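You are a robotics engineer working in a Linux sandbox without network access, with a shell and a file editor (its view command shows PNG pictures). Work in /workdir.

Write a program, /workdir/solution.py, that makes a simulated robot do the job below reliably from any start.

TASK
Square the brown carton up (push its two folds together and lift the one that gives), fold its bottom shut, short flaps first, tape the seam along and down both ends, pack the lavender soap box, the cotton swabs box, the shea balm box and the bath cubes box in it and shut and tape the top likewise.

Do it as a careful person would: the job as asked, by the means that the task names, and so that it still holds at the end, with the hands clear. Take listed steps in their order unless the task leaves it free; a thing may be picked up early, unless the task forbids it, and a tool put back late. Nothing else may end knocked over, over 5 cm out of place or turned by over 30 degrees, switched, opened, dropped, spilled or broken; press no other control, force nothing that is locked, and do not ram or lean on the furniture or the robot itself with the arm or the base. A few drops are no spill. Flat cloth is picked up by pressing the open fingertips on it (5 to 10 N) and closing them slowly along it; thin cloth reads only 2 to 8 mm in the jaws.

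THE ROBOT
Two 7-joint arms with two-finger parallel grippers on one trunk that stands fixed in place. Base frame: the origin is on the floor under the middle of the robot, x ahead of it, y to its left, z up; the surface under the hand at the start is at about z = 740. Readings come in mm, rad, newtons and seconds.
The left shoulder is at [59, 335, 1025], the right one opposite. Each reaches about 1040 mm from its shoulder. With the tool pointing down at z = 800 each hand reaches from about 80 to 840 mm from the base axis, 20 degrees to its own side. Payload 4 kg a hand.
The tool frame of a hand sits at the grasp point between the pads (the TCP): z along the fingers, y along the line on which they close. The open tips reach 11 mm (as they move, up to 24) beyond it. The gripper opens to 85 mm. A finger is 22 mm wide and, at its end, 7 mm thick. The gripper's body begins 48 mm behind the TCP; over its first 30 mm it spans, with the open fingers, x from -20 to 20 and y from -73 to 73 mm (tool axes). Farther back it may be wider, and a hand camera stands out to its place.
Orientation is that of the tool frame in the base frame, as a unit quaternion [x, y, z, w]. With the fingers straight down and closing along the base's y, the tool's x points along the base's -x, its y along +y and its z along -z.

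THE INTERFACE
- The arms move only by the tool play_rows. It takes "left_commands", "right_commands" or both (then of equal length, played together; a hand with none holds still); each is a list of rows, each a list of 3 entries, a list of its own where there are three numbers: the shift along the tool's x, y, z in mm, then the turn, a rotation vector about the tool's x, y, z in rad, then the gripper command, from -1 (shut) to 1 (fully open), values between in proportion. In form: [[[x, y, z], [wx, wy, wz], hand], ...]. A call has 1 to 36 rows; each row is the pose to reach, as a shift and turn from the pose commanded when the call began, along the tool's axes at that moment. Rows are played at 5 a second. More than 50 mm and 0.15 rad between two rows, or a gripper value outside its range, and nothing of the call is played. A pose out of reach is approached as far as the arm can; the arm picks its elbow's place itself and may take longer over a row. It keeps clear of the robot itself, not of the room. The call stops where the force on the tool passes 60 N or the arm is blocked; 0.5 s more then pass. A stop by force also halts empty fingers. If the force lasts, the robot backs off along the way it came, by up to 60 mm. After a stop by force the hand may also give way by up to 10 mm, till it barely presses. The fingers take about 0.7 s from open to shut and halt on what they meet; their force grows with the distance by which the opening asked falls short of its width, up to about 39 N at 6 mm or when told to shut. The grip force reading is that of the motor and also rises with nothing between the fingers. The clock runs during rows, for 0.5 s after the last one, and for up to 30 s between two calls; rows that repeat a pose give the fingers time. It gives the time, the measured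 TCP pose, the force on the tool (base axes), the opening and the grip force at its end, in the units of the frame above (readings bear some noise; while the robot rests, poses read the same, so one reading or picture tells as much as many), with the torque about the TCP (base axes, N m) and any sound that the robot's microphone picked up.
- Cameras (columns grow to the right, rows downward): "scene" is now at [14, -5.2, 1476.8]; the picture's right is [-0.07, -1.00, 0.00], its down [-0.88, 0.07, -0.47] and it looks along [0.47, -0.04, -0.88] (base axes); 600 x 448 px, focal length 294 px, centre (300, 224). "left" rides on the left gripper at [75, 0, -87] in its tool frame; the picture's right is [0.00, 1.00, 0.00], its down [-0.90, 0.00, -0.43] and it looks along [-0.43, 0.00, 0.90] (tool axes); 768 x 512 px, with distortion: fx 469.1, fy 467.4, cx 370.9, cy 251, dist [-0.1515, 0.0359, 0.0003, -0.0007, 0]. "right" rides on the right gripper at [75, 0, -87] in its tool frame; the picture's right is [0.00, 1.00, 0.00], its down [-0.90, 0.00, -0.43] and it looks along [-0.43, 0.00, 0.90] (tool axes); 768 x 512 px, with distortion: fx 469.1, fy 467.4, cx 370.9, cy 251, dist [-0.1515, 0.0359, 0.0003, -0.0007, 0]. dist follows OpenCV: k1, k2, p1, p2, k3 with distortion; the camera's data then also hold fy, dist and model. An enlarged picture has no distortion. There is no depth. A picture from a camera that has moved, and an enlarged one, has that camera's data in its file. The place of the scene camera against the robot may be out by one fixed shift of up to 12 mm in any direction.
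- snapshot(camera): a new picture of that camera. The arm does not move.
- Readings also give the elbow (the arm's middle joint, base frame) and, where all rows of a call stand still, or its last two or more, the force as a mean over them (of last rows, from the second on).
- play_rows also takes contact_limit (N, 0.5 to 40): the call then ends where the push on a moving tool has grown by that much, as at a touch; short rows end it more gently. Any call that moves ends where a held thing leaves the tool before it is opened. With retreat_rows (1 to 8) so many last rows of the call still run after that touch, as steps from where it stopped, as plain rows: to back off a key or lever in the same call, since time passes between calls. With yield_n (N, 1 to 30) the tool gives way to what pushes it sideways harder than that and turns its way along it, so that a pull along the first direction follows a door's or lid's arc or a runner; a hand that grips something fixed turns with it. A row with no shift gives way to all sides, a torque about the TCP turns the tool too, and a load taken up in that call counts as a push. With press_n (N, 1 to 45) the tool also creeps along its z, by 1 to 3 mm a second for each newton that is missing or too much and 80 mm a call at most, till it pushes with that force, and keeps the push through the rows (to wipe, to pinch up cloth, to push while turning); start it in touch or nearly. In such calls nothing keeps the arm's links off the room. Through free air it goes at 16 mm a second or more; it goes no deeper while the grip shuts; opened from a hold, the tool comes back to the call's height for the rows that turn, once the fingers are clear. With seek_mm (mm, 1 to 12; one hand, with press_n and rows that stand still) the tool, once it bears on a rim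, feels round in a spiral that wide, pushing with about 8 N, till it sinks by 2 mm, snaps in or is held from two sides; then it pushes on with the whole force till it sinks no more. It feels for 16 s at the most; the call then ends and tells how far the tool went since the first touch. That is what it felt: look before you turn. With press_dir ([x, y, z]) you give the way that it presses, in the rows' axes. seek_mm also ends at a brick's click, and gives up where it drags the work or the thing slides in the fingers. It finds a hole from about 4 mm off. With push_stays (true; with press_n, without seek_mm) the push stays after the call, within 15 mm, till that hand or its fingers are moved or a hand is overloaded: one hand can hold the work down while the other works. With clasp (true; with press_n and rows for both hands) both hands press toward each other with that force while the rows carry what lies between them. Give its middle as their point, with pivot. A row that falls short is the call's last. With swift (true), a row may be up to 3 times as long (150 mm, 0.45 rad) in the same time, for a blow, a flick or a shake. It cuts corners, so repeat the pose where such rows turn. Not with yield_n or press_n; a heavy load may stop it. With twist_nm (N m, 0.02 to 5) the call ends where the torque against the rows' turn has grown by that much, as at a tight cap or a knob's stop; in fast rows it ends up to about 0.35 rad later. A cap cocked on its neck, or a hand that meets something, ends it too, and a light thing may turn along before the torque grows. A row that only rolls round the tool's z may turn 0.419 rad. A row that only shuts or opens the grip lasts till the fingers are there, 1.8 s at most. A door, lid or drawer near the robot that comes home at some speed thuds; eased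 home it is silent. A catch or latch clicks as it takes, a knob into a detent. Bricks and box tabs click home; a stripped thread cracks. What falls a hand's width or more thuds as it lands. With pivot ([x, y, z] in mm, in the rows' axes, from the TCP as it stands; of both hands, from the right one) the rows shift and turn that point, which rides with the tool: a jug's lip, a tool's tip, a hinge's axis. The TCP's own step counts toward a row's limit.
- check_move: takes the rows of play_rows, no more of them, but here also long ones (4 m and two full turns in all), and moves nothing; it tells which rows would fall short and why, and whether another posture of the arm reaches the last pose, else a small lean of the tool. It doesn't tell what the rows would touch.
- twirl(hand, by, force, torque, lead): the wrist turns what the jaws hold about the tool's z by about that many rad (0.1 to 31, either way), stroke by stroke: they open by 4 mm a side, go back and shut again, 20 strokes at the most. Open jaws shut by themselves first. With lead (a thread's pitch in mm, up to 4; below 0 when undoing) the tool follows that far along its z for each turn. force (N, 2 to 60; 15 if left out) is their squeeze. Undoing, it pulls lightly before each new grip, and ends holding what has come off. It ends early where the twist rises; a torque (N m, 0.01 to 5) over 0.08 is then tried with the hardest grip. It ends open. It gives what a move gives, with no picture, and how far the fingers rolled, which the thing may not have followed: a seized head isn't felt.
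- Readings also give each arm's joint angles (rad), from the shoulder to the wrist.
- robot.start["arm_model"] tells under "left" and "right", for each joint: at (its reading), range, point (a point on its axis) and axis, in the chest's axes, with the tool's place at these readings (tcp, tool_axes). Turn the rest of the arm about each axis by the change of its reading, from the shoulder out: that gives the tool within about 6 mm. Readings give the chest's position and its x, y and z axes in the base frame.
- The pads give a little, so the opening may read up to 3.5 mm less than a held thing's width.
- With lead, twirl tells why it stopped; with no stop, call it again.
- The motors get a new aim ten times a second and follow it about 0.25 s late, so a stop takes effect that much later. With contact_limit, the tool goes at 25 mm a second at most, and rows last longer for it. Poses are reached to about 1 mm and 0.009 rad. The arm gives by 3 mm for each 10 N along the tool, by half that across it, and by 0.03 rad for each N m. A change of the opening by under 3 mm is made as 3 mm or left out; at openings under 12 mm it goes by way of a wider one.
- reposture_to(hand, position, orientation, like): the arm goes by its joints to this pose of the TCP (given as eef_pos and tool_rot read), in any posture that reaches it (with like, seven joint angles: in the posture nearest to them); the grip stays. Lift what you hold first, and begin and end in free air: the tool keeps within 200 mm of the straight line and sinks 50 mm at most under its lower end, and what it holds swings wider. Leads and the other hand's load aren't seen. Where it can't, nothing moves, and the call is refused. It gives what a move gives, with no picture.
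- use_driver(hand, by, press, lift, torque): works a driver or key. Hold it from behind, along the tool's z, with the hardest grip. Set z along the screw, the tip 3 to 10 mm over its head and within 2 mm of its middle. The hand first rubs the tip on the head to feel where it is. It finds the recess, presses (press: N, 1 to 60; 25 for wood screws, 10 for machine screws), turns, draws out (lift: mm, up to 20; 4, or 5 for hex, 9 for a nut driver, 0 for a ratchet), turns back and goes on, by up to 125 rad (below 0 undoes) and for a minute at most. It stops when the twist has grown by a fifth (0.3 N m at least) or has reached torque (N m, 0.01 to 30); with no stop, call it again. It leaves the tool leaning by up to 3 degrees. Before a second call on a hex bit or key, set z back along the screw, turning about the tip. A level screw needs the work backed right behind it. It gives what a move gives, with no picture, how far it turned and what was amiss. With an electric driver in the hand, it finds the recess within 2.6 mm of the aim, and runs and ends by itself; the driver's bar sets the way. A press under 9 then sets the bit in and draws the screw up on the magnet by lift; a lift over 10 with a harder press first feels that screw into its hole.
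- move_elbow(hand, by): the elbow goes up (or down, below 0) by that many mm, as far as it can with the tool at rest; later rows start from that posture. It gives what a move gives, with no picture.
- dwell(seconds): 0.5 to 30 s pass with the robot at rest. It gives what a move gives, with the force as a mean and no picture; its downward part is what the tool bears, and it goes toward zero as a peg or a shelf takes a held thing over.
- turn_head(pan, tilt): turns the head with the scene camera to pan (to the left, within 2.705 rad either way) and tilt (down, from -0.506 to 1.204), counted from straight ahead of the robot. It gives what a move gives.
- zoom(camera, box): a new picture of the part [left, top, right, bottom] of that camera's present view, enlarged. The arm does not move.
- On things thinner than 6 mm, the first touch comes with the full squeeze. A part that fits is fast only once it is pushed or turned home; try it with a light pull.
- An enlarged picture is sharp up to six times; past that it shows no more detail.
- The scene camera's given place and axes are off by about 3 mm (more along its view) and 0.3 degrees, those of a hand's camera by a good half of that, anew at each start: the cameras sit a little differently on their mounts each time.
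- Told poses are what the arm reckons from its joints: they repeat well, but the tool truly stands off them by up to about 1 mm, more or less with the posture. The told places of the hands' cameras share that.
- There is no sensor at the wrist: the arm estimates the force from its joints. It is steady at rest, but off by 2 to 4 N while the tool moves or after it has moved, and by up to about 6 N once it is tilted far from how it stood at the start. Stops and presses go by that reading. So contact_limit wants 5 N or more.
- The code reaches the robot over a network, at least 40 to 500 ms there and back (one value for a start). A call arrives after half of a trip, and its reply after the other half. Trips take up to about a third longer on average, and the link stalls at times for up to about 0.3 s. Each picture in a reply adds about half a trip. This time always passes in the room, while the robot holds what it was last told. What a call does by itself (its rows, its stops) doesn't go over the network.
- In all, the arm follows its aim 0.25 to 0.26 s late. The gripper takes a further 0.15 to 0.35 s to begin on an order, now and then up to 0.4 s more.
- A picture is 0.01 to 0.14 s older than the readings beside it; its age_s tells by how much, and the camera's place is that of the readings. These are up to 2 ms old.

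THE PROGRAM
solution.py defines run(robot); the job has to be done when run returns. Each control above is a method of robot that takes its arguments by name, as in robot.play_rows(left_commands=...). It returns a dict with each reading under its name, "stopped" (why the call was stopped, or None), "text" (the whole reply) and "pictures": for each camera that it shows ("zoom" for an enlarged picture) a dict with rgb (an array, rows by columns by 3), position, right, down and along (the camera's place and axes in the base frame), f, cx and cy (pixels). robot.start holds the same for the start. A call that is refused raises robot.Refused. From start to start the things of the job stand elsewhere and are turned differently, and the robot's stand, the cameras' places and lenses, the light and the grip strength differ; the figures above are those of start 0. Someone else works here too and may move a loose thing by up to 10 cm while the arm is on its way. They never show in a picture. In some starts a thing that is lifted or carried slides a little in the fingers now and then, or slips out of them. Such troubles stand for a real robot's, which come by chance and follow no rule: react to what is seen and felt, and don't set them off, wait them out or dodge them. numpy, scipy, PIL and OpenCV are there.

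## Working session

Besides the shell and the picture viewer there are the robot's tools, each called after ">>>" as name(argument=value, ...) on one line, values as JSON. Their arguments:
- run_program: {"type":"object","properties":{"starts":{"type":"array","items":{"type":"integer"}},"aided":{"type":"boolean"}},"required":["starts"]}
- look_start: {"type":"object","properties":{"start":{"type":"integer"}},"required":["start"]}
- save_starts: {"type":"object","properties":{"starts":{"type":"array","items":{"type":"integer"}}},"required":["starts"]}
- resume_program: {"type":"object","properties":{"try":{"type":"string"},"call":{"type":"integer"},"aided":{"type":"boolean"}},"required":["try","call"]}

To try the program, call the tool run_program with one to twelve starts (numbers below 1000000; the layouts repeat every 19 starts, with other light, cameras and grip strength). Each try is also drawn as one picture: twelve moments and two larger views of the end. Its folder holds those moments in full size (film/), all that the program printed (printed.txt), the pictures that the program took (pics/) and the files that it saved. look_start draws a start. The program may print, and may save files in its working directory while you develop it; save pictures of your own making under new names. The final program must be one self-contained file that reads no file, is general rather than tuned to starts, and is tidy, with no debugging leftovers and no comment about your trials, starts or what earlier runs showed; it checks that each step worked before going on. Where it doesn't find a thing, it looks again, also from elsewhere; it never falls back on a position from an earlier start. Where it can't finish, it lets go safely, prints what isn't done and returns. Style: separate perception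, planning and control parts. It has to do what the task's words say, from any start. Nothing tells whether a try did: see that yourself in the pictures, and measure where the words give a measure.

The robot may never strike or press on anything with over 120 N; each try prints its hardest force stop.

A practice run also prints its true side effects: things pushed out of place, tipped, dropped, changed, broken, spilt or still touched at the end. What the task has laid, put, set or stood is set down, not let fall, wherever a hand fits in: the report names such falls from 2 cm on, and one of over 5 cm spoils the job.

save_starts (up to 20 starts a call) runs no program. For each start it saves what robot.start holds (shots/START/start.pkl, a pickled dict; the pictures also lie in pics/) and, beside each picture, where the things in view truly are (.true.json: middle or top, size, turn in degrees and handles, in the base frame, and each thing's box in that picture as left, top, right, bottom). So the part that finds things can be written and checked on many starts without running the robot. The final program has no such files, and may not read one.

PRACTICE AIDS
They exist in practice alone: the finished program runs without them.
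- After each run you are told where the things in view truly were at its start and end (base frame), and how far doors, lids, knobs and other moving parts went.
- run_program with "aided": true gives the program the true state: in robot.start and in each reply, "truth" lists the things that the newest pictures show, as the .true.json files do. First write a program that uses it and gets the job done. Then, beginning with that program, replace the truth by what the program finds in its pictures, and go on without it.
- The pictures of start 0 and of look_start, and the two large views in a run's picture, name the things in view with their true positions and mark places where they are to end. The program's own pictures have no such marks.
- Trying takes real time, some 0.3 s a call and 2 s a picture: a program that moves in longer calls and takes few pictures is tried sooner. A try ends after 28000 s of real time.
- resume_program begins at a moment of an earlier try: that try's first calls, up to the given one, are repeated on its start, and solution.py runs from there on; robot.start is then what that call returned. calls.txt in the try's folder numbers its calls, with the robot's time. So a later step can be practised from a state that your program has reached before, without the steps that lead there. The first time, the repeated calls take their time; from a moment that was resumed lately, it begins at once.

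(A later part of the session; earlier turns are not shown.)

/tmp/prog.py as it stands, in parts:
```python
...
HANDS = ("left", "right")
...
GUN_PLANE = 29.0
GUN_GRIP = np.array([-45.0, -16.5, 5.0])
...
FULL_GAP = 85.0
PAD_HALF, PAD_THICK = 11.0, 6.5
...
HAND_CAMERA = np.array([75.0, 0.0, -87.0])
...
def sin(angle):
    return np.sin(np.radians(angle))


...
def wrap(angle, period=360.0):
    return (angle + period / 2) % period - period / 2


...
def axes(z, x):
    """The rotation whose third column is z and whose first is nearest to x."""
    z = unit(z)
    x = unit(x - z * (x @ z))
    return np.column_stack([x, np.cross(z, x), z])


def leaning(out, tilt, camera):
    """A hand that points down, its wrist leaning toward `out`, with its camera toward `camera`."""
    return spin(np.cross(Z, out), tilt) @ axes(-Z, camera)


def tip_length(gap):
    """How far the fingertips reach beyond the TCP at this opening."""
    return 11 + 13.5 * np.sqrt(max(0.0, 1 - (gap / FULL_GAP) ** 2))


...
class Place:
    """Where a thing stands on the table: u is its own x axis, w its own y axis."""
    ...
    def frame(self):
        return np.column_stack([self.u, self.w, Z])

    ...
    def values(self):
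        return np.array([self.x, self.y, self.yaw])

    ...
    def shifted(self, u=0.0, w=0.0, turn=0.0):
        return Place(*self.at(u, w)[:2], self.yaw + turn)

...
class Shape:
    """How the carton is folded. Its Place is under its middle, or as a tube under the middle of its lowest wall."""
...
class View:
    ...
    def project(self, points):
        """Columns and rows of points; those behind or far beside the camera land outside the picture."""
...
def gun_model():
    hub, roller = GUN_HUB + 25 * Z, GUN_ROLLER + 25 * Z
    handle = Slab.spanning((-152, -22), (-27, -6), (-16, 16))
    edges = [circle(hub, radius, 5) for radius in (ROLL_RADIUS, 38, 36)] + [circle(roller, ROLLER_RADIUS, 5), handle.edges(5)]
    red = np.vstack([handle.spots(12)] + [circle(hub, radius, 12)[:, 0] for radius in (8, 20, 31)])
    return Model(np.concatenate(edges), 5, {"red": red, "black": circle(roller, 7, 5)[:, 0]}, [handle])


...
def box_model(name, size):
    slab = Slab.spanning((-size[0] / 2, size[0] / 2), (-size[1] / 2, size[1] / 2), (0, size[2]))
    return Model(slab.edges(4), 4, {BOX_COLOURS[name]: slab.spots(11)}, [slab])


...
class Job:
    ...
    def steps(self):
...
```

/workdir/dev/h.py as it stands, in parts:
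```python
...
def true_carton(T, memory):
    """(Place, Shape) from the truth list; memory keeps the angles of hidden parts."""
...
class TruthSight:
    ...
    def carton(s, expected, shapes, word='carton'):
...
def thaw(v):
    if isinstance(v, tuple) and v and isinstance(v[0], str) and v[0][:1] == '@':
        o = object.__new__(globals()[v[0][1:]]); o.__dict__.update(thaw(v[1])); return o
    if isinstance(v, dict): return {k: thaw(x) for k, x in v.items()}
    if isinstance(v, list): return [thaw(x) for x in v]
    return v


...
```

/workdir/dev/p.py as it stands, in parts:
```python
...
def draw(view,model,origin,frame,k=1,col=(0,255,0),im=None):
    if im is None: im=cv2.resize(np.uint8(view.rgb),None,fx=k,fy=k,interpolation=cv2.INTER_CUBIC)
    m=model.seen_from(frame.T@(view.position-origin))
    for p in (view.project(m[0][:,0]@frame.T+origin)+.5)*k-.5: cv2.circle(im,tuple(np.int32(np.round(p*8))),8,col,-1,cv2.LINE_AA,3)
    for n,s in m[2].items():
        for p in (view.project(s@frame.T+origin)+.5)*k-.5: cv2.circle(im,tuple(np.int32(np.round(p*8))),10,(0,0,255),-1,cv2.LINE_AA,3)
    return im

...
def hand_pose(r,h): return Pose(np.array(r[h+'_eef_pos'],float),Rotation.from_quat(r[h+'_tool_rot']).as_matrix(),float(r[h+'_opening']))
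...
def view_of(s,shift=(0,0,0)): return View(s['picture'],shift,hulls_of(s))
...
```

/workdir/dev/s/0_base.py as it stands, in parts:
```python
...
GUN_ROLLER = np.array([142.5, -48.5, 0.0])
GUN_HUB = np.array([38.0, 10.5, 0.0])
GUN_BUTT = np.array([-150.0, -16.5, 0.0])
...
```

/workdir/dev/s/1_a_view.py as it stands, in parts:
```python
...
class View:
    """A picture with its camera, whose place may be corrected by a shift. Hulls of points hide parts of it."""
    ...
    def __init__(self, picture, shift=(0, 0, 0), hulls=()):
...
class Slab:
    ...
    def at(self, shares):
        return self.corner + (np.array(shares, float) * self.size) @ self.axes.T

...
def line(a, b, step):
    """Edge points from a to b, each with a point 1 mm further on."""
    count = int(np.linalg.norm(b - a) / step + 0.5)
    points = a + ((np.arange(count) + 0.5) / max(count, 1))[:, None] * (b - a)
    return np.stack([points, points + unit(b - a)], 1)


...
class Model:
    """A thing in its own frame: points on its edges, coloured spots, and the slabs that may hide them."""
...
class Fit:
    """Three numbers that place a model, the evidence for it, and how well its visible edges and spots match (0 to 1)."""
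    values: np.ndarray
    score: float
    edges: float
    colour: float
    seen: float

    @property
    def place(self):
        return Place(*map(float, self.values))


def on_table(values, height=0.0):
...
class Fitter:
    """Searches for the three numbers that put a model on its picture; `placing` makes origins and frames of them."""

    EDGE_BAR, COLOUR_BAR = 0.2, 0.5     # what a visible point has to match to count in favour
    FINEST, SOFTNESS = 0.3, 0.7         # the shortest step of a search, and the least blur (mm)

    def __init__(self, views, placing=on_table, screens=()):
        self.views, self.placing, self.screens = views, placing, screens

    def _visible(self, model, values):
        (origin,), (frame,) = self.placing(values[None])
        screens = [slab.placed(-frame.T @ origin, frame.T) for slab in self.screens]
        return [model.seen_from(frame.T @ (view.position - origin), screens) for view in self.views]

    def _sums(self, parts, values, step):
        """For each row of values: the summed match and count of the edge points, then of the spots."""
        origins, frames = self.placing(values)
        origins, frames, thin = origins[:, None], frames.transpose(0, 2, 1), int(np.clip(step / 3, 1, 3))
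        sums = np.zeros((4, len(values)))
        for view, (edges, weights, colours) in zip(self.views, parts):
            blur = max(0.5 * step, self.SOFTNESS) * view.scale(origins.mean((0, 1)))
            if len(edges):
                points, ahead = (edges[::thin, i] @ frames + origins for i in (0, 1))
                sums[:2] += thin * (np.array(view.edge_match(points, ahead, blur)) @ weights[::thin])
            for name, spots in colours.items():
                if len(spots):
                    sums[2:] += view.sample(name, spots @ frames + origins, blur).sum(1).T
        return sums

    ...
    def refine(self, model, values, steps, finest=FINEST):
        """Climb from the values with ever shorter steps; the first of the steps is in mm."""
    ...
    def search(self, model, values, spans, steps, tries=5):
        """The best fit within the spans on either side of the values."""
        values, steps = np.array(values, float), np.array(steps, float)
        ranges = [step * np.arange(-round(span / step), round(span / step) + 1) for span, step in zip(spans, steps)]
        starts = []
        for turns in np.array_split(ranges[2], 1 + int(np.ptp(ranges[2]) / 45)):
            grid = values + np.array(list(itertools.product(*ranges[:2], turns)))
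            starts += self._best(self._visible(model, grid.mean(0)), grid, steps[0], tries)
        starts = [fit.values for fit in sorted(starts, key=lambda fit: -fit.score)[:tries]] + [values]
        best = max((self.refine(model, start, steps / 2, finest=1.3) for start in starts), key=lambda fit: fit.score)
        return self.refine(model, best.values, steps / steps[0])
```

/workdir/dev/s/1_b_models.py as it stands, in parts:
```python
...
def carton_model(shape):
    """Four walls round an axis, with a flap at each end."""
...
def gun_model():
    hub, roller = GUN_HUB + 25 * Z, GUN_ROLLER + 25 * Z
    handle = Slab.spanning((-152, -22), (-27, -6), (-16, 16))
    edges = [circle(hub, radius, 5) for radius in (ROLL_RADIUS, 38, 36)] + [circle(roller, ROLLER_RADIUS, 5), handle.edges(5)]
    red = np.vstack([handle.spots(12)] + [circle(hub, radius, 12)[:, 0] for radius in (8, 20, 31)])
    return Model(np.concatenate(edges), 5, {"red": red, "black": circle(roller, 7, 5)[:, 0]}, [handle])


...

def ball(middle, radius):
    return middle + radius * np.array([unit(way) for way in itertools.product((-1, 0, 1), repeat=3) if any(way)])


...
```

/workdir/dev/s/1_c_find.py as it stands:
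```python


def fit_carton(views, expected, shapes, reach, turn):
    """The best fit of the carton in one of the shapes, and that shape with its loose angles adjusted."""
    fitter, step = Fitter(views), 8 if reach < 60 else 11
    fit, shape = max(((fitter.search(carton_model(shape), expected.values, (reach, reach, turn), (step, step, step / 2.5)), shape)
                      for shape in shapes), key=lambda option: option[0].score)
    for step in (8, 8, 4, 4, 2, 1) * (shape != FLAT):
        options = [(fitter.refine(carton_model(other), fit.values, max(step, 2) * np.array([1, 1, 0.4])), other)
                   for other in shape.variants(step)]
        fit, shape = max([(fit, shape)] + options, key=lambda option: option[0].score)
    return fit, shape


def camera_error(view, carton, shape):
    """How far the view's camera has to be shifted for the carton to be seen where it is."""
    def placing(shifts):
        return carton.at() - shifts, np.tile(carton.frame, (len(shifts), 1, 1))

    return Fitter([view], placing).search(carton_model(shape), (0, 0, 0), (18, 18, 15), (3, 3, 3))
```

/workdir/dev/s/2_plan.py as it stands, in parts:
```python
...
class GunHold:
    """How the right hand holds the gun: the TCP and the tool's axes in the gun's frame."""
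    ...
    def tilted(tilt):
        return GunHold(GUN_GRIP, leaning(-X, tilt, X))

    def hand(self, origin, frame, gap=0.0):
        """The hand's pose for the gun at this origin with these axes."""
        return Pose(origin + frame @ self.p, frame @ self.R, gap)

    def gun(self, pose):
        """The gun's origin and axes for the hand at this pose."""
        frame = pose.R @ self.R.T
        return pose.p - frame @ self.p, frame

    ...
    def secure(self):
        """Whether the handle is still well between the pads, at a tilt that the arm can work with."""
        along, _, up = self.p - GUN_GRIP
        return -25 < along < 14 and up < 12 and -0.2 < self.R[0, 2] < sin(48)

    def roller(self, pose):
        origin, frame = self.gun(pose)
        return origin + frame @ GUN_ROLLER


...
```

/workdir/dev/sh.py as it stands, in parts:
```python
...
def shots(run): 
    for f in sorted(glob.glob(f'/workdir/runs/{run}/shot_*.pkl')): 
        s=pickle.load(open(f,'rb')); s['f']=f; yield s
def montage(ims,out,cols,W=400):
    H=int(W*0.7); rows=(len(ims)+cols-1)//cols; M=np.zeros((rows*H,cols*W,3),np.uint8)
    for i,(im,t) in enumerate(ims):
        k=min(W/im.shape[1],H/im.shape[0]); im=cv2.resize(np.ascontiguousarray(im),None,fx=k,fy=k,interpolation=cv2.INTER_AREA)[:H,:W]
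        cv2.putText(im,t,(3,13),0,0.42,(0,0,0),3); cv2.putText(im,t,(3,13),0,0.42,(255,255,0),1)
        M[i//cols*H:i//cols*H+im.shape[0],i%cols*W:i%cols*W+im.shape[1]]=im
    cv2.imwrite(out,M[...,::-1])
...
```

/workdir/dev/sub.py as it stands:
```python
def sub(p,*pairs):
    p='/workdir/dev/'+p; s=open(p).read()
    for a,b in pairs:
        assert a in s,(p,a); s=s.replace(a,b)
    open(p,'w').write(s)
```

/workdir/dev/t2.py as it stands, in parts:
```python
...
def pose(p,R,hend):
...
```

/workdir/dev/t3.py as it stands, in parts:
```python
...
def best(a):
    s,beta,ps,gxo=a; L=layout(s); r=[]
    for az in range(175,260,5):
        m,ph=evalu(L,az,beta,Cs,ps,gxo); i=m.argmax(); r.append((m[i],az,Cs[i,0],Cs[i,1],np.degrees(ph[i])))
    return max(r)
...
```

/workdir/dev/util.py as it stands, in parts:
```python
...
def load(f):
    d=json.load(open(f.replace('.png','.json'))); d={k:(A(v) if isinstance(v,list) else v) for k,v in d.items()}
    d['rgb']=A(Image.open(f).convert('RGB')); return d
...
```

View /workdir/v/a.png

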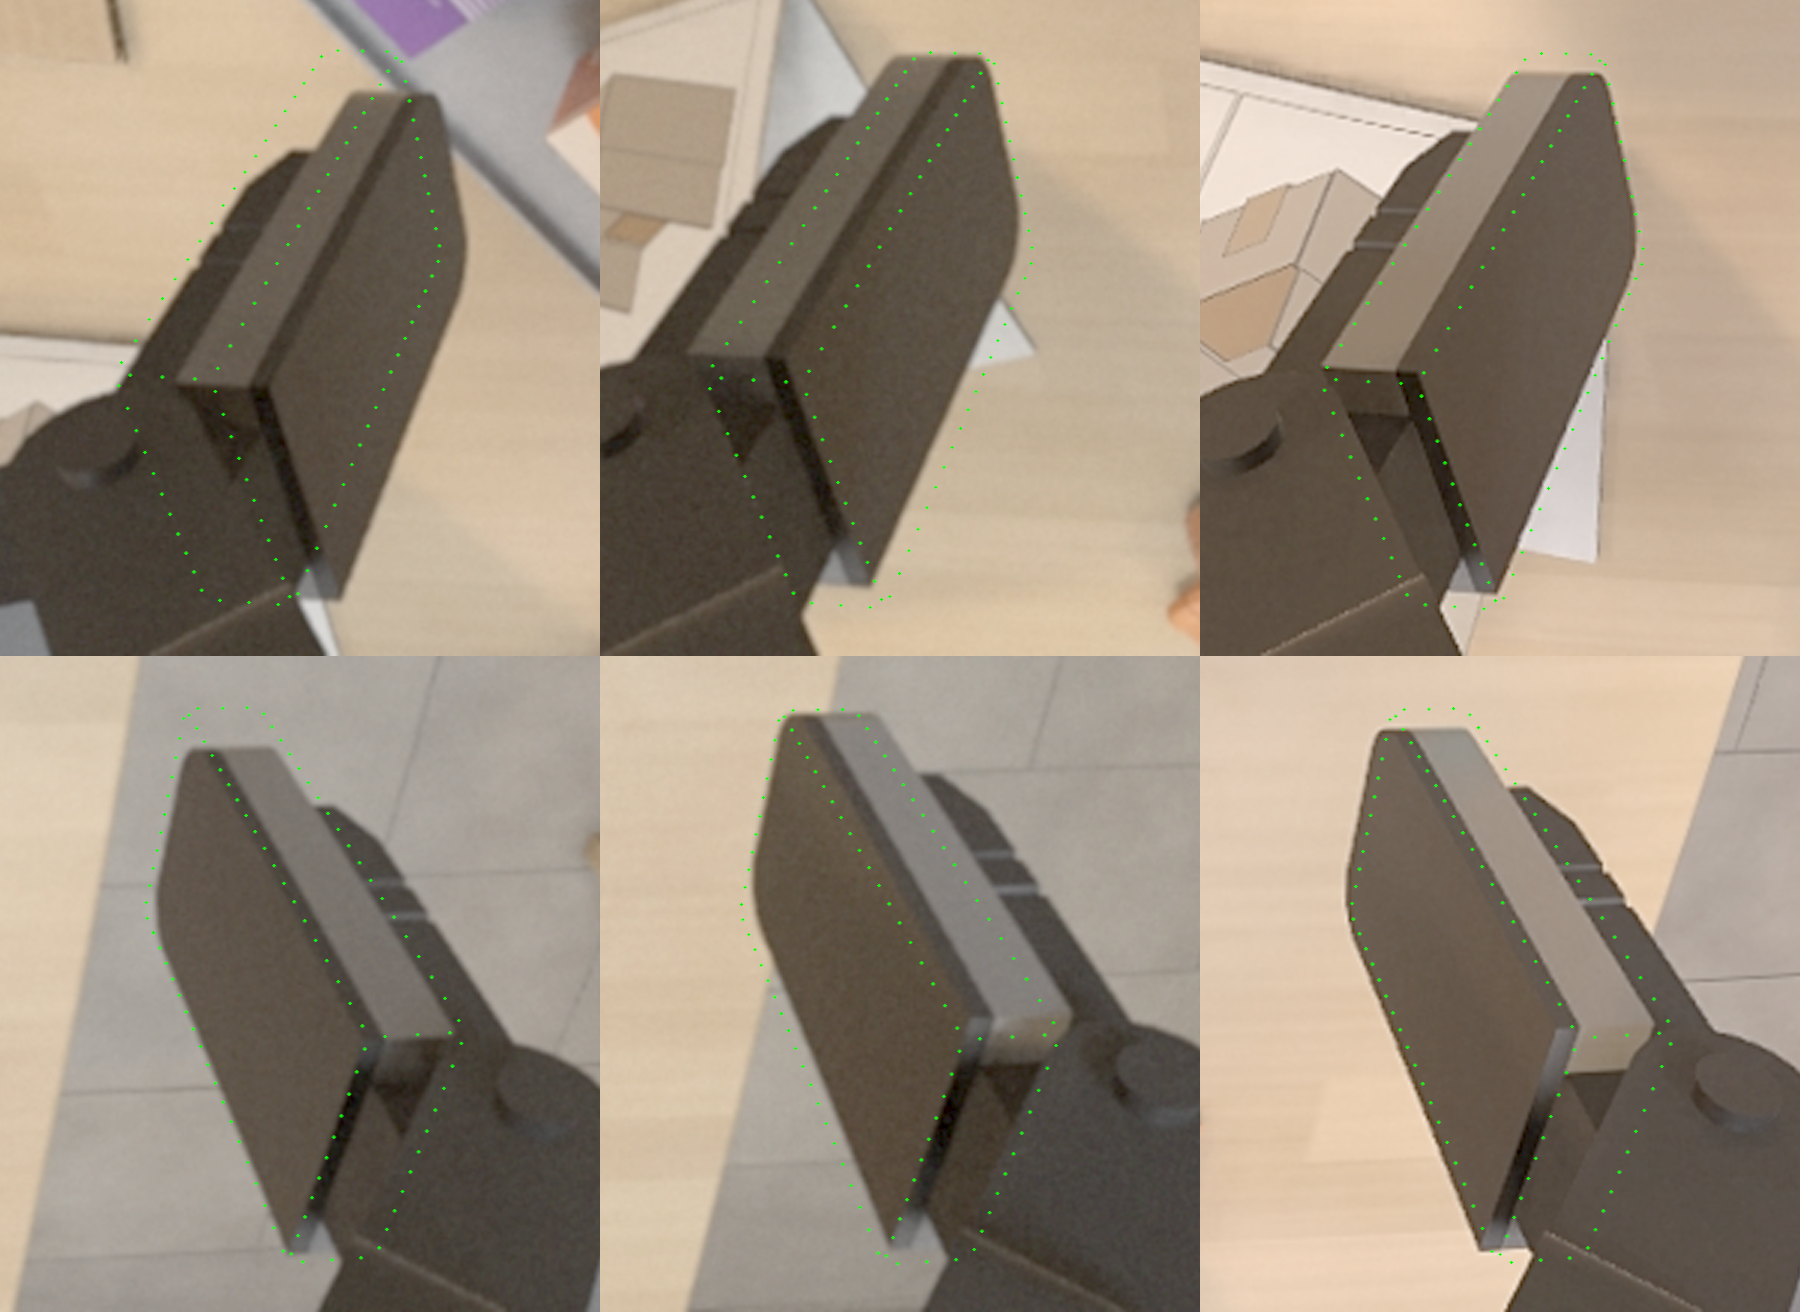

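```bash
cd /workdir; export OMP_NUM_THREADS=1 OPENBLAS_NUM_THREADS=1; python3 - <<'E'
exec(open('dev/sub.py').read())
sub('s/1_b_models.py',('''def ball(middle''','''def pads_model():
    """The outline of the open pads as the hand's camera sees them, in the tool's frame."""
    inner, outer, tip = FULL_GAP / 2, FULL_GAP / 2 + PAD_THICK, tip_length(FULL_GAP)
    corners = np.array([(PAD_HALF, outer, tip - 36), (PAD_HALF, outer, tip), (PAD_HALF, inner, tip),
                        (-PAD_HALF, inner, tip), (-PAD_HALF, inner, tip - 36)])
    edges = [line(a * (1, side, 1), b * (1, side, 1), 1) for a, b in zip(corners, corners[1:]) for side in (-1, 1)]
    return Model(np.concatenate(edges), 1, {}, [])


def ball(middle'''))
sub('s/1_c_find.py',('''def camera_error(view, carton, shape):
    """How far the view's camera has to be shifted for the carton to be seen where it is."""
    def placing(shifts):
        return carton.at() - shifts, np.tile(carton.frame, (len(shifts), 1, 1))

    return Fitter([view], placing).search(carton_model(shape), (0, 0, 0), (18, 18, 15), (3, 3, 3))
''','''def camera_error(views, model, origin, frame, reach):
    """The fit of the shift that the camera needs to see a model where it is known to be."""
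    def placing(shifts):
        return origin - shifts, np.tile(frame, (len(shifts), 1, 1))

    return Fitter(views, placing, softness=reach / 40).search(model, (0, 0, 0), [reach] * 3, [reach / 6] * 3)
'''))
sub('s/1_a_view.py',("    FINEST, SOFTNESS = 0.3, 0.7         # the shortest step of a search, and the least blur (mm)\n","    FINEST = 0.3\n"),
('''    def __init__(self, views, placing=on_table, screens=()):
        self.views, self.placing, self.screens = views, placing, screens
''','''    def __init__(self, views, placing=on_table, screens=(), softness=0.5):
        self.views, self.placing, self.screens, self.softness = views, placing, screens, softness
'''),('self.SOFTNESS','self.softness'),
('''        best = max((self.refine(model, start, steps / 2, finest=1.3) for start in starts), key=lambda fit: fit.score)
        return self.refine(model, best.values, steps / steps[0])''','''        best = max((self.refine(model, start, steps / 2, finest=1.3) for start in starts), key=lambda fit: fit.score)
        return self.refine(model, best.values, steps / max(steps[0], 2))'''))
E
cat > dev/m6.py <<'E'
exec(open('/workdir/dev/p.py').read())
A=[]; E={}
for k in list(range(19)):
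    st=pickle.load(open(f'/workdir/shots/{k}/start.pkl','rb'))
    for h in HANDS:
        p=hand_pose(st,h); f=camera_error([View(st['pictures'][h])],pads_model(),p.p,p.R,7); A.append([*(p.R.T@f.values),f.edges]); E[k,h]=p.R.T@f.values
A=np.array(A); np.set_printoptions(precision=2); print(A.mean(0),A.std(0),A.min(0),A.max(0))
for r in ('055_start0','055_start7','056_start1','056_start2','056_start10','056_start12','056_start16','056_start18','056_start8'):
    k=int(r.split('start')[1]); mem={}; o=f'{r} {E[k,"left"]}'
    for s in shots(r):
        try: tc=true_carton(s['truth'],mem)
        except Exception: continue
        if s['tag'][0]=='align' and s['camera']=='left' and s['n']>50 and tc and tc[1].stand!='tube':
            p=hand_pose(s['reading'],'left'); o+=f' | own {p.R.T@camera_error([View(s["picture"])],pads_model(),p.p,p.R,7).values}'
            for sh in (np.zeros(3),p.R@E[k,'left']):
                f,_=fit_carton([view_of(s,sh)],tc[0].shifted(3,3,1),[Shape(tc[1].stand)],20,5); d=f.place.at()-tc[0].at(); o+=f' ({d[0]:4.1f} {d[1]:4.1f} e{f.edges:.2f})'
    print(o)
E
python3 dev/m6.py
```

```text
[-0.48  0.11  0.67  0.54] [1.49 1.5  1.73 0.02] [-3.2  -3.21 -2.34  0.48] [3.21 3.21 4.09 0.59]
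055_start0 [ 3.21 -1.75 -2.04] | own [ 1.95 -2.35 -1.72] ( 1.9 -4.2 e0.36) ( 0.2  0.0 e0.39) | own [ 1.8  -2.64 -2.28] ( 2.7 -2.7 e0.36) ( 1.2  0.3 e0.39)
055_start7 [-0.29  0.88  0.88] | own [-0.05  2.63  0.92] (-2.4 -1.0 e0.43) (-1.6 -1.2 e0.42) | own [-0.84  1.75  1.42] (-1.8 -0.7 e0.36) (-0.8 -0.7 e0.36)
056_start1 [-2.63  0.29  1.46] | own [-4.58  0.28  0.92] ( 1.1  4.3 e0.37) ( 1.4  1.8 e0.36) | own [-5.    0.29  1.64] ( 0.6  5.8 e0.35) ( 0.9  3.5 e0.34)
056_start2 [ 0.    0.58 -0.58] | own [-0.94 -0.58 -1.26] ( 0.4  0.0 e0.41) ( 0.9 -0.2 e0.41) | own [-0.51 -0.29 -0.77] ( 0.3  0.8 e0.37) ( 0.8  0.5 e0.37)
056_start10 [-1.75  0.88  1.17] | own [-1.13  0.29  0.3 ] (-1.8  0.5 e0.38) (-0.8 -2.0 e0.38) | own [-1.26  0.29  0.94] (-1.3 -0.4 e0.35) (-0.5 -1.9 e0.35)
056_start12 [-2.04 -1.47  2.92] | own [-2.45 -0.58  2.15] ( 0.5  3.3 e0.33) (-1.2  1.8 e0.34) | own [-3.71 -0.87  3.09] ( 1.1  4.0 e0.35) (-0.4  2.5 e0.33)
056_start16 [-2.33 -2.33  2.93] | own [-2.36 -0.31  2.45] ( 3.1 -1.0 e0.35) ( 0.6 -2.5 e0.38) | own [-2.08 -0.89  2.37] ( 2.6  0.3 e0.37) ( 0.1 -1.5 e0.37)
056_start18 [-0.28 -0.88 -0.87] | own [-0.58  0.58 -1.05] ( 0.0 -0.7 e0.39) (-0.5 -1.2 e0.38) | own [ 0.4   0.86 -1.92] ( 0.3 -0.7 e0.39) (-0.7 -1.5 e0.39)
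056_start8 [-1.17  0.   -0.58] | own [-2.28  1.45 -0.6 ] (-0.9  2.0 e0.36) (-0.9  0.5 e0.35) | own [-2.27  1.47 -0.6 ] (-0.9  2.3 e0.34) (-0.6  0.8 e0.34)
```

```bash
cd /workdir; export OMP_NUM_THREADS=1 OPENBLAS_NUM_THREADS=1; cat > dev/m2.py <<'E'
exec(open('/workdir/dev/p.py').read())
np.set_printoptions(precision=2)
for r in ('056_start1','056_start16'):
    k=int(r.split('start')[1]); st=pickle.load(open(f'/workdir/shots/{k}/start.pkl','rb'))
    L=[(st['pictures']['left'],hand_pose(st,'left'),0)]+[(s['picture'],hand_pose(s['reading'],'left'),s['n']) for s in shots(r) if s['camera']=='left' and s['reading']['left_opening']>84]
    for pic,p,n in L:
        v=View(pic); e=camera_error([v],pads_model(),p.p,p.R,7)
        print(r,n,p.gap,p.R.T@(v.position-p.p),(v.axes@p.R)[2]*100,pic['f'],p.R.T@e.values,round(e.edges,2),View(pic,e.values).project(p.p+p.R@[11,42.5,11]))
E
python3 dev/m2.py
```

```text
056_start1 0 85.2 [ 74.3   0.7 -86.3] [-43.09   0.18  90.24] 469.1 [-2.63  0.29  1.46] 0.53 [538.45 305.22]
056_start1 65 84.8 [ 76.37   1.05 -86.85] [-43.07  -0.16  90.25] 469.1 [-4.58  0.28  0.92] 0.54 [537.54 303.05]
056_start1 140 85.2 [ 76.77  -0.32 -86.89] [-42.97  -0.11  90.3 ] 469.1 [-5.28  1.49  1.53] 0.52 [538.74 304.02]
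056_start1 192 85.2 [ 76.3    0.82 -86.85] [-42.88   0.08  90.35] 469.1 [-5.    0.29  1.64] 0.53 [538.36 304.1 ]
056_start16 0 85.2 [ 76.23   0.73 -86.35] [-43.08   0.01  90.26] 469.1 [-2.33 -2.33  2.93] 0.51 [549.92 315.24]
056_start16 62 85.2 [ 76.2   -1.04 -86.46] [-43.07  -0.42  90.25] 469.1 [-2.36 -0.31  2.45] 0.52 [550.35 313.81]
056_start16 139 85.2 [ 75.02  -1.02 -86.33] [-43.    -0.17  90.29] 469.1 [-0.98 -0.73  1.95] 0.51 [549.85 314.44]
056_start16 191 85.2 [ 76.07  -0.74 -86.46] [-43.03  -0.26  90.27] 469.1 [-2.08 -0.89  2.37] 0.51 [550.37 314.52]
056_start16 347 84.9 [ 74.59  -1.06 -86.32] [-43.09  -0.06  90.25] 469.1 [-0.52 -0.75  2.17] 0.54 [549.82 314.5 ]
```

```bash
cd /workdir; export OMP_NUM_THREADS=1 OPENBLAS_NUM_THREADS=1; cat >> dev/s/1_c_find.py <<'E'


def camera_mount(picture, pose):
    """Where a hand's camera sits in the tool's frame, from its picture of the open pads."""
    view = View(picture)
    fit = camera_error([view], pads_model(), pose.p, pose.R, 7)
    return pose.R.T @ (view.position + fit.values - pose.p) if fit.edges > 0.35 else HAND_CAMERA


def fit_lying_gun(view, expected, reach, turn, screens=()):
    fitter = Fitter([view], partial(on_table, height=GUN_PLANE), screens)
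    return fitter.search(gun_model(), expected.values, (reach, reach, turn), (10, 10, 6))


def fit_hold(view, pose, hold):
    """How the gun sits in the fingers: they let it slide between them, and tip about the line on which they close."""
    def placing(values):
        frames = pose.R @ Rotation.from_rotvec(np.radians(values[:, 2:]) * Y).as_matrix() @ GunHold.tilted(0).R.T
        grips = np.c_[values[:, 0], np.full(len(values), GUN_GRIP[1]), values[:, 1]]
        return pose.p - np.einsum("nij,nj->ni", frames, grips), frames

    fit = Fitter([view], placing, softness=0.3).search(gun_model(), (*hold.p[::2], hold.tilt), (18, 12, 24), (3, 3, 2))
    return fit, GunHold(np.array([fit.values[0], GUN_GRIP[1], fit.values[1]]), GunHold.tilted(fit.values[2]).R)


def fit_box(view, expected, reach, turn, screens=()):
    """The best fit of a box that lies as expected, but maybe elsewhere."""
    fitter = Fitter([view], partial(on_table, height=expected.base), screens)
    fit = fitter.search(box_model(expected.name, expected.size), expected.place.values, (reach, reach, turn), (7, 7, 10))
    return fit, replace(expected, place=fit.place)
E
python3 - <<'E'
exec(open('/workdir/dev/sub.py').read())
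sub('s/2_plan.py',('''    def hand(self, origin, frame, gap=0.0):''','''    @property
    def tilt(self):
        return float(np.degrees(np.arcsin(self.R[0, 2])))

    def hand(self, origin, frame, gap=0.0):'''),('-0.2 < self.R[0, 2] < sin(48)','-11 < self.tilt < 48'))
E
cat >> dev/p.py <<'E'
_M={}
def mount_of(s):
    k=int(s['f'].split('start')[1].split('/')[0]); h=s['camera']
    if (k,h) not in _M:
        f=f'/workdir/shots/{k}/start.pkl'
        if os.path.exists(f): st=pickle.load(open(f,'rb')); _M[k,h]=camera_mount(st['pictures'][h],hand_pose(st,h))
        else: _M[k,h]=HAND_CAMERA
    return _M[k,h]
SHIFT={'start0': (-5.2,-5.1,16.5), 'start7': (1.9,-4.4,10.9), 'start1': (-3.6,-0.5,13.6), 'start10': (-4.5,1.5,8.0), 'start12': (3.0,-2.1,10.4), 'start16': (-2.2,-1.0,8.1), 'start17': (6.5,7,1.8), 'start18': (4.5,-1.0,5.0), 'start2': (-0.1,3.6,9.4), 'start26': (0.1,-7.4,6.5), 'start8': (1.2,-5.5,12.0)}
def good_view(s):
    if s['camera']=='scene': return view_of(s,SHIFT.get(s['f'].split('/')[-2][4:],(0,0,8)))
    p=hand_pose(s['reading'],s['camera']); return view_of(s,p.p+p.R@mount_of(s)-np.array(s['picture']['position']))
from multiprocessing import Pool
def over(pattern,fn):
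    return sum(Pool(2).map(fn,[r.split('/')[-1] for r in sorted(glob.glob('/workdir/runs/'+pattern))]),[])
def stats(name,A):
    A=np.array(A,float); np.set_printoptions(precision=2); print(name,len(A),'mean',A.mean(0),'sd',A.std(0),'\n   min',A.min(0),'max',A.max(0))
E
cat > dev/m7.py <<'E'
exec(open('/workdir/dev/p.py').read())
exec(sys.argv[2] if len(sys.argv)>2 else '')
def one(r):
    out=[]
    for s in shots(r):
        t=s['truth'].get('red tape gun'); tag=s['tag'][0]; t0=time.time()
        if not t: continue
        if tag in('gun','find_gun'):
            true=Place(*t['centre'][:2],t['yaw']); f=fit_lying_gun(good_view(s),thaw(s['tag'][1]),110,48); d=true.frame.T@(f.place.at()-true.at())
            out.append((r,s['n'],tag,d[0],d[1],wrap(f.place.yaw-true.yaw),f.edges,f.colour,f.seen,time.time()-t0))
        if tag=='held' and 'handles' in t:
            m=hand_pose(s['reading'],'right'); c,h=m.R.T@(t['centre']-m.p),m.R.T@(t['handles'][0]-m.p)
            tilt=np.degrees(np.arctan2((c-h)[2],(c-h)[0])); R=leaning(-X,tilt,X); p=-R@c; y=p[1]; p[1]=GUN_GRIP[1]; true=GunHold(p,R)
            f,hold=fit_hold(good_view(s),m,GunHold(*s['tag'][1:])); o,G=true.gun(m); d=G.T@(hold.roller(m)-true.roller(m))
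            out.append((r,s['n'],tag,d[0],d[2],hold.tilt-tilt,f.edges,f.colour,f.seen,time.time()-t0,y,tilt))
    return out
R=over(sys.argv[1],one)
for tag in('find_gun','gun','held'): stats(tag,[x[3:] for x in R if x[2]==tag])
for x in R:
    if max(abs(x[3]),abs(x[4]))>5 or abs(x[5])>2.5: print(x[:3],np.array(x[3:]))
E
python3 dev/m7.py '05[56]_start*'
```

```text
find_gun 38 mean [ -2.31  -1.03   0.15   0.48   0.96 199.49   0.38] sd [1.36 1.02 0.62 0.03 0.02 9.73 0.02] 
   min [ -5.82  -3.65  -1.45   0.39   0.92 172.37   0.34] max [ -0.23   0.35   1.1    0.53   1.   211.28   0.4 ]
gun 60 mean [ -1.94  -0.95  -0.15   0.55   0.87 174.08   0.55] sd [ 0.8   0.67  0.37  0.05  0.03 26.35  0.09] 
   min [ -4.22  -2.73  -1.65   0.42   0.8  125.22   0.44] max [ -1.08   0.2    0.45   0.62   0.96 197.13   0.79]
held 77 mean [-20.54  19.71  -7.81   0.19   0.89  36.13   0.52 -16.99  29.87] sd [11.8  61.53 21.75  0.11  0.15 30.02  0.04  0.53  9.61] 
   min [-48.78 -78.15 -44.9   -0.01   0.     0.     0.45 -18.7    9.87] max [  3.68 123.64  32.22   0.44   1.    89.48   0.59 -15.75  45.13]
('055_start0', 94, 'held') [ -7.88  70.96 -26.61   0.21   0.66  80.72   0.53 -17.2   26.28]
('055_start0', 101, 'held') [-30.58 114.44 -41.72   0.25   0.9   57.57   0.56 -17.15  33.33]
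('055_start0', 105, 'held') [-20.49 -49.92  14.28   0.18   1.     6.24   0.5  -16.91  33.06]
('055_start0', 127, 'held') [-11.36  15.16  -1.4    0.02   0.97   8.53   0.49 -16.17  33.12]
('055_start0', 307, 'held') [ -4.55  65.8  -25.09   0.21   0.67  82.34   0.55 -17.71  25.59]
('055_start0', 312, 'held') [-22.02  98.79 -35.1    0.26   0.98  60.25   0.59 -17.04  26.02]
('055_start0', 316, 'held') [-21.23  97.55 -34.89   0.27   0.72  76.08   0.55 -16.53  26.24]
('055_start0', 339, 'held') [-45.44 -64.45  22.08   0.06   0.98  12.88   0.54 -15.94  26.  ]
('055_start7', 99, 'held') [  3.26  -9.88   7.44   0.08   0.94   4.05   0.47 -16.6   31.56]
('055_start7', 105, 'held') [-23.87 -38.15  13.75   0.07   1.     5.94   0.54 -17.27  32.31]
('055_start7', 109, 'held') [ -7.75 -11.38   7.37   0.22   0.     0.55   0.49 -16.88  32.93]
('055_start7', 133, 'held') [-48.78 -68.9   32.22   0.12   1.    12.43   0.55 -16.3   32.71]
('055_start7', 304, 'held') [-21.07  89.59 -28.7    0.44   0.8   76.68   0.49 -17.29  14.87]
('055_start7', 309, 'held') [-21.56  91.32 -30.46   0.3    0.74  52.84   0.47 -15.75  18.83]
('055_start7', 313, 'held') [-36.95 123.64 -44.9    0.27   0.8   82.7    0.5  -16.96  33.06]
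('055_start7', 334, 'held') [ -6.42  21.59  -2.97   0.04   1.     1.51   0.48 -16.37  35.03]
('056_start1', 86, 'find_gun') [ -5.82  -0.61  -0.25   0.48   0.94 196.07   0.37]
('056_start1', 97, 'held') [-31.98 -53.66  17.     0.14   0.99  12.62   0.52 -17.34  27.84]
('056_start1', 103, 'held') [-19.19 -56.14  12.47  -0.     0.99   0.     0.49 -17.36  44.37]
('056_start1', 107, 'held') [-14.67 -18.75   2.04   0.15   1.    10.4    0.5  -17.26  43.83]
('056_start1', 130, 'held') [-27.3  -17.44  10.36   0.08   1.     6.51   0.5  -16.4   43.47]
('056_start1', 144, 'find_gun') [ -5.38  -0.95  -0.15   0.48   0.96 196.58   0.35]
('056_start10', 95, 'held') [-25.17  -7.1   -0.68   0.03   0.99  14.04   0.46 -17.52  42.68]
('056_start10', 101, 'held') [ -6.71 -33.97   6.5    0.17   0.99   5.98   0.47 -17.88  42.35]
('056_start10', 105, 'held') [-14.66 -27.04   4.     0.12   0.97  13.52   0.48 -17.11  41.85]
('056_start10', 127, 'held') [-12.51 -25.73   4.36   0.07   0.98   9.87   0.47 -15.8   40.99]
('056_start12', 103, 'held') [-26.14 -55.56  18.09   0.13   0.97  12.63   0.54 -18.25  24.58]
('056_start12', 109, 'held') [ -9.59  75.98 -29.14   0.21   0.84  54.21   0.54 -16.51  24.89]
('056_start12', 113, 'held') [-16.99  90.54 -32.78   0.25   1.    62.42   0.56 -16.82  25.33]
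('056_start12', 135, 'held') [ -3.94  60.15 -23.85   0.21   0.74  66.14   0.55 -17.01  25.35]
('056_start12', 302, 'held') [-29.47 -50.43  17.22   0.12   0.96  10.62   0.57 -17.24  24.95]
('056_start12', 308, 'held') [-37.95 -78.15  23.85   0.07   0.88   8.4    0.59 -17.49  26.27]
('056_start12', 312, 'held') [-15.86  89.14 -31.4    0.21   0.68  69.83   0.55 -17.57  26.  ]
('056_start12', 333, 'held') [-20.88  -8.08   6.56  -0.     1.     6.62   0.54 -16.07  25.77]
('056_start16', 95, 'held') [-34.39 -42.86  14.2    0.07   0.99  10.81   0.56 -16.96  29.97]
('056_start16', 101, 'held') [-21.08 -73.09  21.09  -0.     0.99   0.     0.51 -17.19  30.88]
('056_start16', 105, 'held') [-24.24 -44.74  13.84   0.23   1.     4.56   0.55 -17.3   30.71]
('056_start16', 129, 'held') [  3.68  -5.4    3.59   0.11   1.     8.66   0.52 -16.39  30.12]
('056_start16', 306, 'held') [-35.29 -54.37  18.49   0.11   0.99  10.67   0.55 -17.57  25.51]
('056_start16', 311, 'held') [-14.85  86.21 -32.05   0.28   1.    61.26   0.58 -16.34  25.57]
('056_start16', 315, 'held') [-17.57  92.47 -32.17   0.2    0.68  72.73   0.53 -17.64  25.57]
('056_start16', 337, 'held') [-43.03 -63.15  29.77   0.2    1.    10.96   0.54 -16.85  27.8 ]
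('056_start18', 94, 'held') [-34.21 -56.68  18.74   0.17   0.96  12.98   0.55 -16.67  23.26]
('056_start18', 99, 'held') [ -9.84  72.23 -28.23   0.32   1.    52.87   0.52 -16.58  23.82]
('056_start18', 103, 'held') [-13.5   82.44 -30.08   0.28   0.73  72.87   0.57 -17.01  23.23]
('056_start18', 126, 'held') [-43.   -65.8   31.29   0.3    1.    10.74   0.57 -16.21  22.45]
('056_start18', 290, 'held') [-12.04  77.73 -27.85   0.28   0.74  80.32   0.58 -17.17  20.18]
('056_start18', 296, 'held') [-18.67  86.79 -30.91   0.34   0.94  50.91   0.57 -16.35  20.26]
('056_start18', 300, 'held') [-23.48  96.41 -32.55   0.32   0.84  66.02   0.56 -17.29  20.15]
('056_start18', 324, 'held') [ -5.    56.06 -22.1    0.27   0.79  65.23   0.54 -16.46  20.41]
('056_start2', 97, 'held') [-13.99  85.31 -31.14   0.24   0.72  84.69   0.47 -17.54  24.47]
('056_start2', 103, 'held') [-13.56  84.88 -31.57   0.33   1.    56.27   0.49 -17.19  24.54]
('056_start2', 107, 'held') [-14.77  87.07 -30.88   0.22   0.68  74.     0.48 -17.07  24.75]
('056_start2', 128, 'held') [-12.99  79.53 -29.5    0.3    0.66  55.05   0.53 -16.48  24.75]
('056_start2', 293, 'held') [ -5.76  69.02 -25.41   0.2    0.68  80.33   0.47 -17.17  26.08]
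('056_start2', 299, 'held') [ -7.32  71.09 -26.14   0.2    0.9   55.15   0.55 -17.14  27.05]
('056_start2', 303, 'held') [-15.88  91.01 -32.16   0.2    0.65  75.02   0.55 -17.22  26.87]
('056_start2', 324, 'held') [-39.43 -60.66  28.93   0.24   1.    13.92   0.48 -17.01  27.61]
('056_start26', 97, 'held') [ -5.66   2.14  -3.1    0.14   0.87  11.86   0.45 -16.47  44.1 ]
('056_start26', 116, 'held') [-12.74  64.32 -21.03   0.44   0.85  75.15   0.5  -18.7    9.87]
('056_start26', 122, 'held') [-11.51  54.   -19.25   0.32   0.91  44.65   0.48 -17.49  10.61]
('056_start26', 126, 'held') [-15.52  68.93 -22.74   0.41   1.    50.05   0.48 -16.89  10.51]
('056_start26', 154, 'held') [-13.14  57.38 -20.89   0.29   0.86  69.98   0.48 -16.67  10.74]
('056_start26', 329, 'held') [-19.8   87.55 -32.31   0.3    0.71  89.48   0.52 -16.8   20.98]
('056_start26', 335, 'held') [-16.26  80.43 -31.09   0.25   0.85  62.69   0.49 -17.14  21.74]
('056_start26', 339, 'held') [-16.12  81.43 -30.73   0.3    0.9   74.79   0.51 -17.43  21.47]
('056_start26', 363, 'held') [-11.3   62.81 -25.38   0.22   0.83  69.55   0.48 -16.64  21.52]
('056_start8', 125, 'held') [-35.98  20.89  -7.74  -0.01   0.97  15.34   0.48 -16.83  44.91]
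('056_start8', 132, 'held') [-38.27 -70.43  20.22   0.19   1.     4.21   0.54 -17.34  44.86]
('056_start8', 136, 'held') [-30.07 -34.71   6.94   0.15   1.    13.04   0.53 -17.54  44.92]
('056_start8', 157, 'held') [-21.97 -14.81   0.03   0.15   0.99  13.87   0.51 -17.34  44.22]
('056_start8', 173, 'held') [-26.28  34.2   -9.74   0.06   0.99  13.25   0.47 -17.68  43.57]
('056_start8', 179, 'held') [-40.65 -73.76  20.92   0.19   1.     3.93   0.53 -17.04  43.98]
('056_start8', 183, 'held') [-22.94 -27.61   4.41   0.15   1.    10.77   0.52 -17.08  44.07]
('056_start8', 205, 'held') [-16.61  -7.98  -1.76   0.11   0.99  14.2    0.53 -16.8   42.67]
('056_start8', 369, 'held') [-34.89  20.48  -7.06  -0.     0.97  12.88   0.47 -16.96  44.56]
('056_start8', 374, 'held') [-42.95 -65.82  19.1    0.1    1.     6.3    0.53 -16.52  45.13]
('056_start8', 378, 'held') [-23.97 -23.67   3.5    0.14   1.    11.36   0.53 -17.59  44.63]
('056_start8', 400, 'held') [-15.04  20.47 -10.39   0.11   0.9   43.61   0.51 -16.56  43.53]
```

```bash
cd /workdir; export OMP_NUM_THREADS=1 OPENBLAS_NUM_THREADS=1; python3 - <<'E'
exec(open('/workdir/dev/sub.py').read())
sub('s/1_c_find.py',('pose.R @ Rotation.from_rotvec(np.radians(values[:, 2:]) * Y).as_matrix() @ GunHold.tilted(0).R.T','pose.R @ GunHold.tilted(0).R.T @ Rotation.from_rotvec(np.radians(values[:, 2:]) * Y).as_matrix()'))
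sub('s/0_base.py',('GUN_HUB = np.array([38.0, 10.5, 0.0])','GUN_HUB = np.array([36.0, 9.5, 0.0])'))
sub('s/1_b_models.py',('(-152, -22), (-27, -6), (-16, 16)','(-153, -23), (-28, -6.5), (-16, 16)'))
sub('m7.py',('for x in R:\n','for x in [x for x in R if max(abs(x[3]),abs(x[4]))>5 or abs(x[5])>2.5][:14]:\n'))
E
python3 dev/m7.py '05[56]_start*'
```

```text
find_gun 38 mean [ -0.24  -0.12   0.28   0.46   0.96 200.04   0.4 ] sd [1.37 1.08 0.74 0.03 0.02 9.73 0.02] 
   min [ -3.91  -2.88  -1.6    0.38   0.9  173.85   0.37] max [  1.88   2.17   1.25   0.51   0.99 211.56   0.46]
gun 60 mean [  0.06  -0.13   0.     0.53   0.82 174.39   0.57] sd [ 0.86  0.76  0.37  0.05  0.05 26.23  0.09] 
   min [ -2.88  -1.9   -0.75   0.37   0.74 125.55   0.45] max [  1.     1.13   0.75   0.6    0.93 197.46   0.81]
held 77 mean [ -1.3   -4.35   2.01   0.37   0.96  59.54   0.43 -16.99  29.87] sd [ 2.08  7.61  2.92  0.07  0.06 12.19  0.04  0.53  9.61] 
   min [-11.51 -38.26  -9.8    0.2    0.74  32.08   0.38 -18.7    9.87] max [  5.94  20.45  12.44   0.54   1.    82.14   0.51 -15.75  45.13]
('055_start0', 94, 'held') [ -1.92  -5.57   3.05   0.43   0.86  68.73   0.41 -17.2   26.28]
('055_start0', 127, 'held') [  0.05   9.44  -2.9    0.35   0.97  32.99   0.42 -16.17  33.12]
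('055_start0', 307, 'held') [ -0.98  -8.56   4.24   0.44   0.84  69.66   0.38 -17.71  25.59]
('055_start0', 339, 'held') [ -2.77  -5.49   3.08   0.29   0.95  35.72   0.42 -15.94  26.  ]
('055_start7', 99, 'held') [ -1.26  -7.8    4.44   0.31   0.97  76.     0.48 -16.6   31.56]
('055_start7', 109, 'held') [ -5.68 -18.03   8.54   0.28   1.    67.86   0.42 -16.88  32.93]
('055_start7', 133, 'held') [  1.53   6.68  -2.28   0.44   1.    53.16   0.43 -16.3   32.71]
('055_start7', 304, 'held') [ -5.01 -21.85   9.47   0.26   0.95  73.53   0.45 -17.29  14.87]
('055_start7', 309, 'held') [ -3.82  -8.99   5.21   0.31   0.99  48.57   0.46 -15.75  18.83]
('056_start1', 97, 'held') [ -3.08  -8.89   4.66   0.32   0.91  65.77   0.47 -17.34  27.84]
('056_start10', 127, 'held') [ -2.18  -5.49   2.53   0.23   0.99  36.15   0.42 -15.8   40.99]
('056_start12', 103, 'held') [  0.09  -5.62   2.92   0.39   0.91  72.37   0.39 -18.25  24.58]
('056_start16', 315, 'held') [ -1.54  -5.59   3.33   0.32   1.    69.66   0.38 -17.64  25.57]
('056_start18', 94, 'held') [ -1.73  -8.     3.74   0.41   0.8   65.79   0.47 -16.67  23.26]
```

```bash
cd /workdir; export OMP_NUM_THREADS=1 OPENBLAS_NUM_THREADS=1; cat >> dev/p.py <<'E'
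def true_hold(s):
    t=s['truth']['red tape gun']; m=hand_pose(s['reading'],'right'); c,h=m.R.T@(t['centre']-m.p),m.R.T@(t['handles'][0]-m.p)
    tilt=np.degrees(np.arctan2((c-h)[2],(c-h)[0])); R=leaning(-X,tilt,X); p=-R@c; p[1]=GUN_GRIP[1]; return GunHold(p,R),m
def shot(r,n): s=pickle.load(open(f'/workdir/runs/{r}/shot_{n:03d}.pkl','rb')); s['f']=f'/workdir/runs/{r}/x'; return s
E
cat > dev/m2.py <<'E'
exec(open('/workdir/dev/p.py').read())
ims=[]
for r,n in (('055_start7',304),('055_start7',109),('056_start26',116),('056_start8',132),('055_start0',307),('056_start1',130)):
    s=shot(r,n); h,m=true_hold(s); o,G=h.gun(m); v=good_view(s); v.rgb=255*(v.rgb/255)**0.7
    ims.append((draw(v,gun_model(),o,G,1),f'{r} {n} {h.p} {h.tilt:.0f}'))
montage(ims,'/workdir/v/a.png',2,768)
E
python3 dev/m2.py
```

```text
(no output)
```

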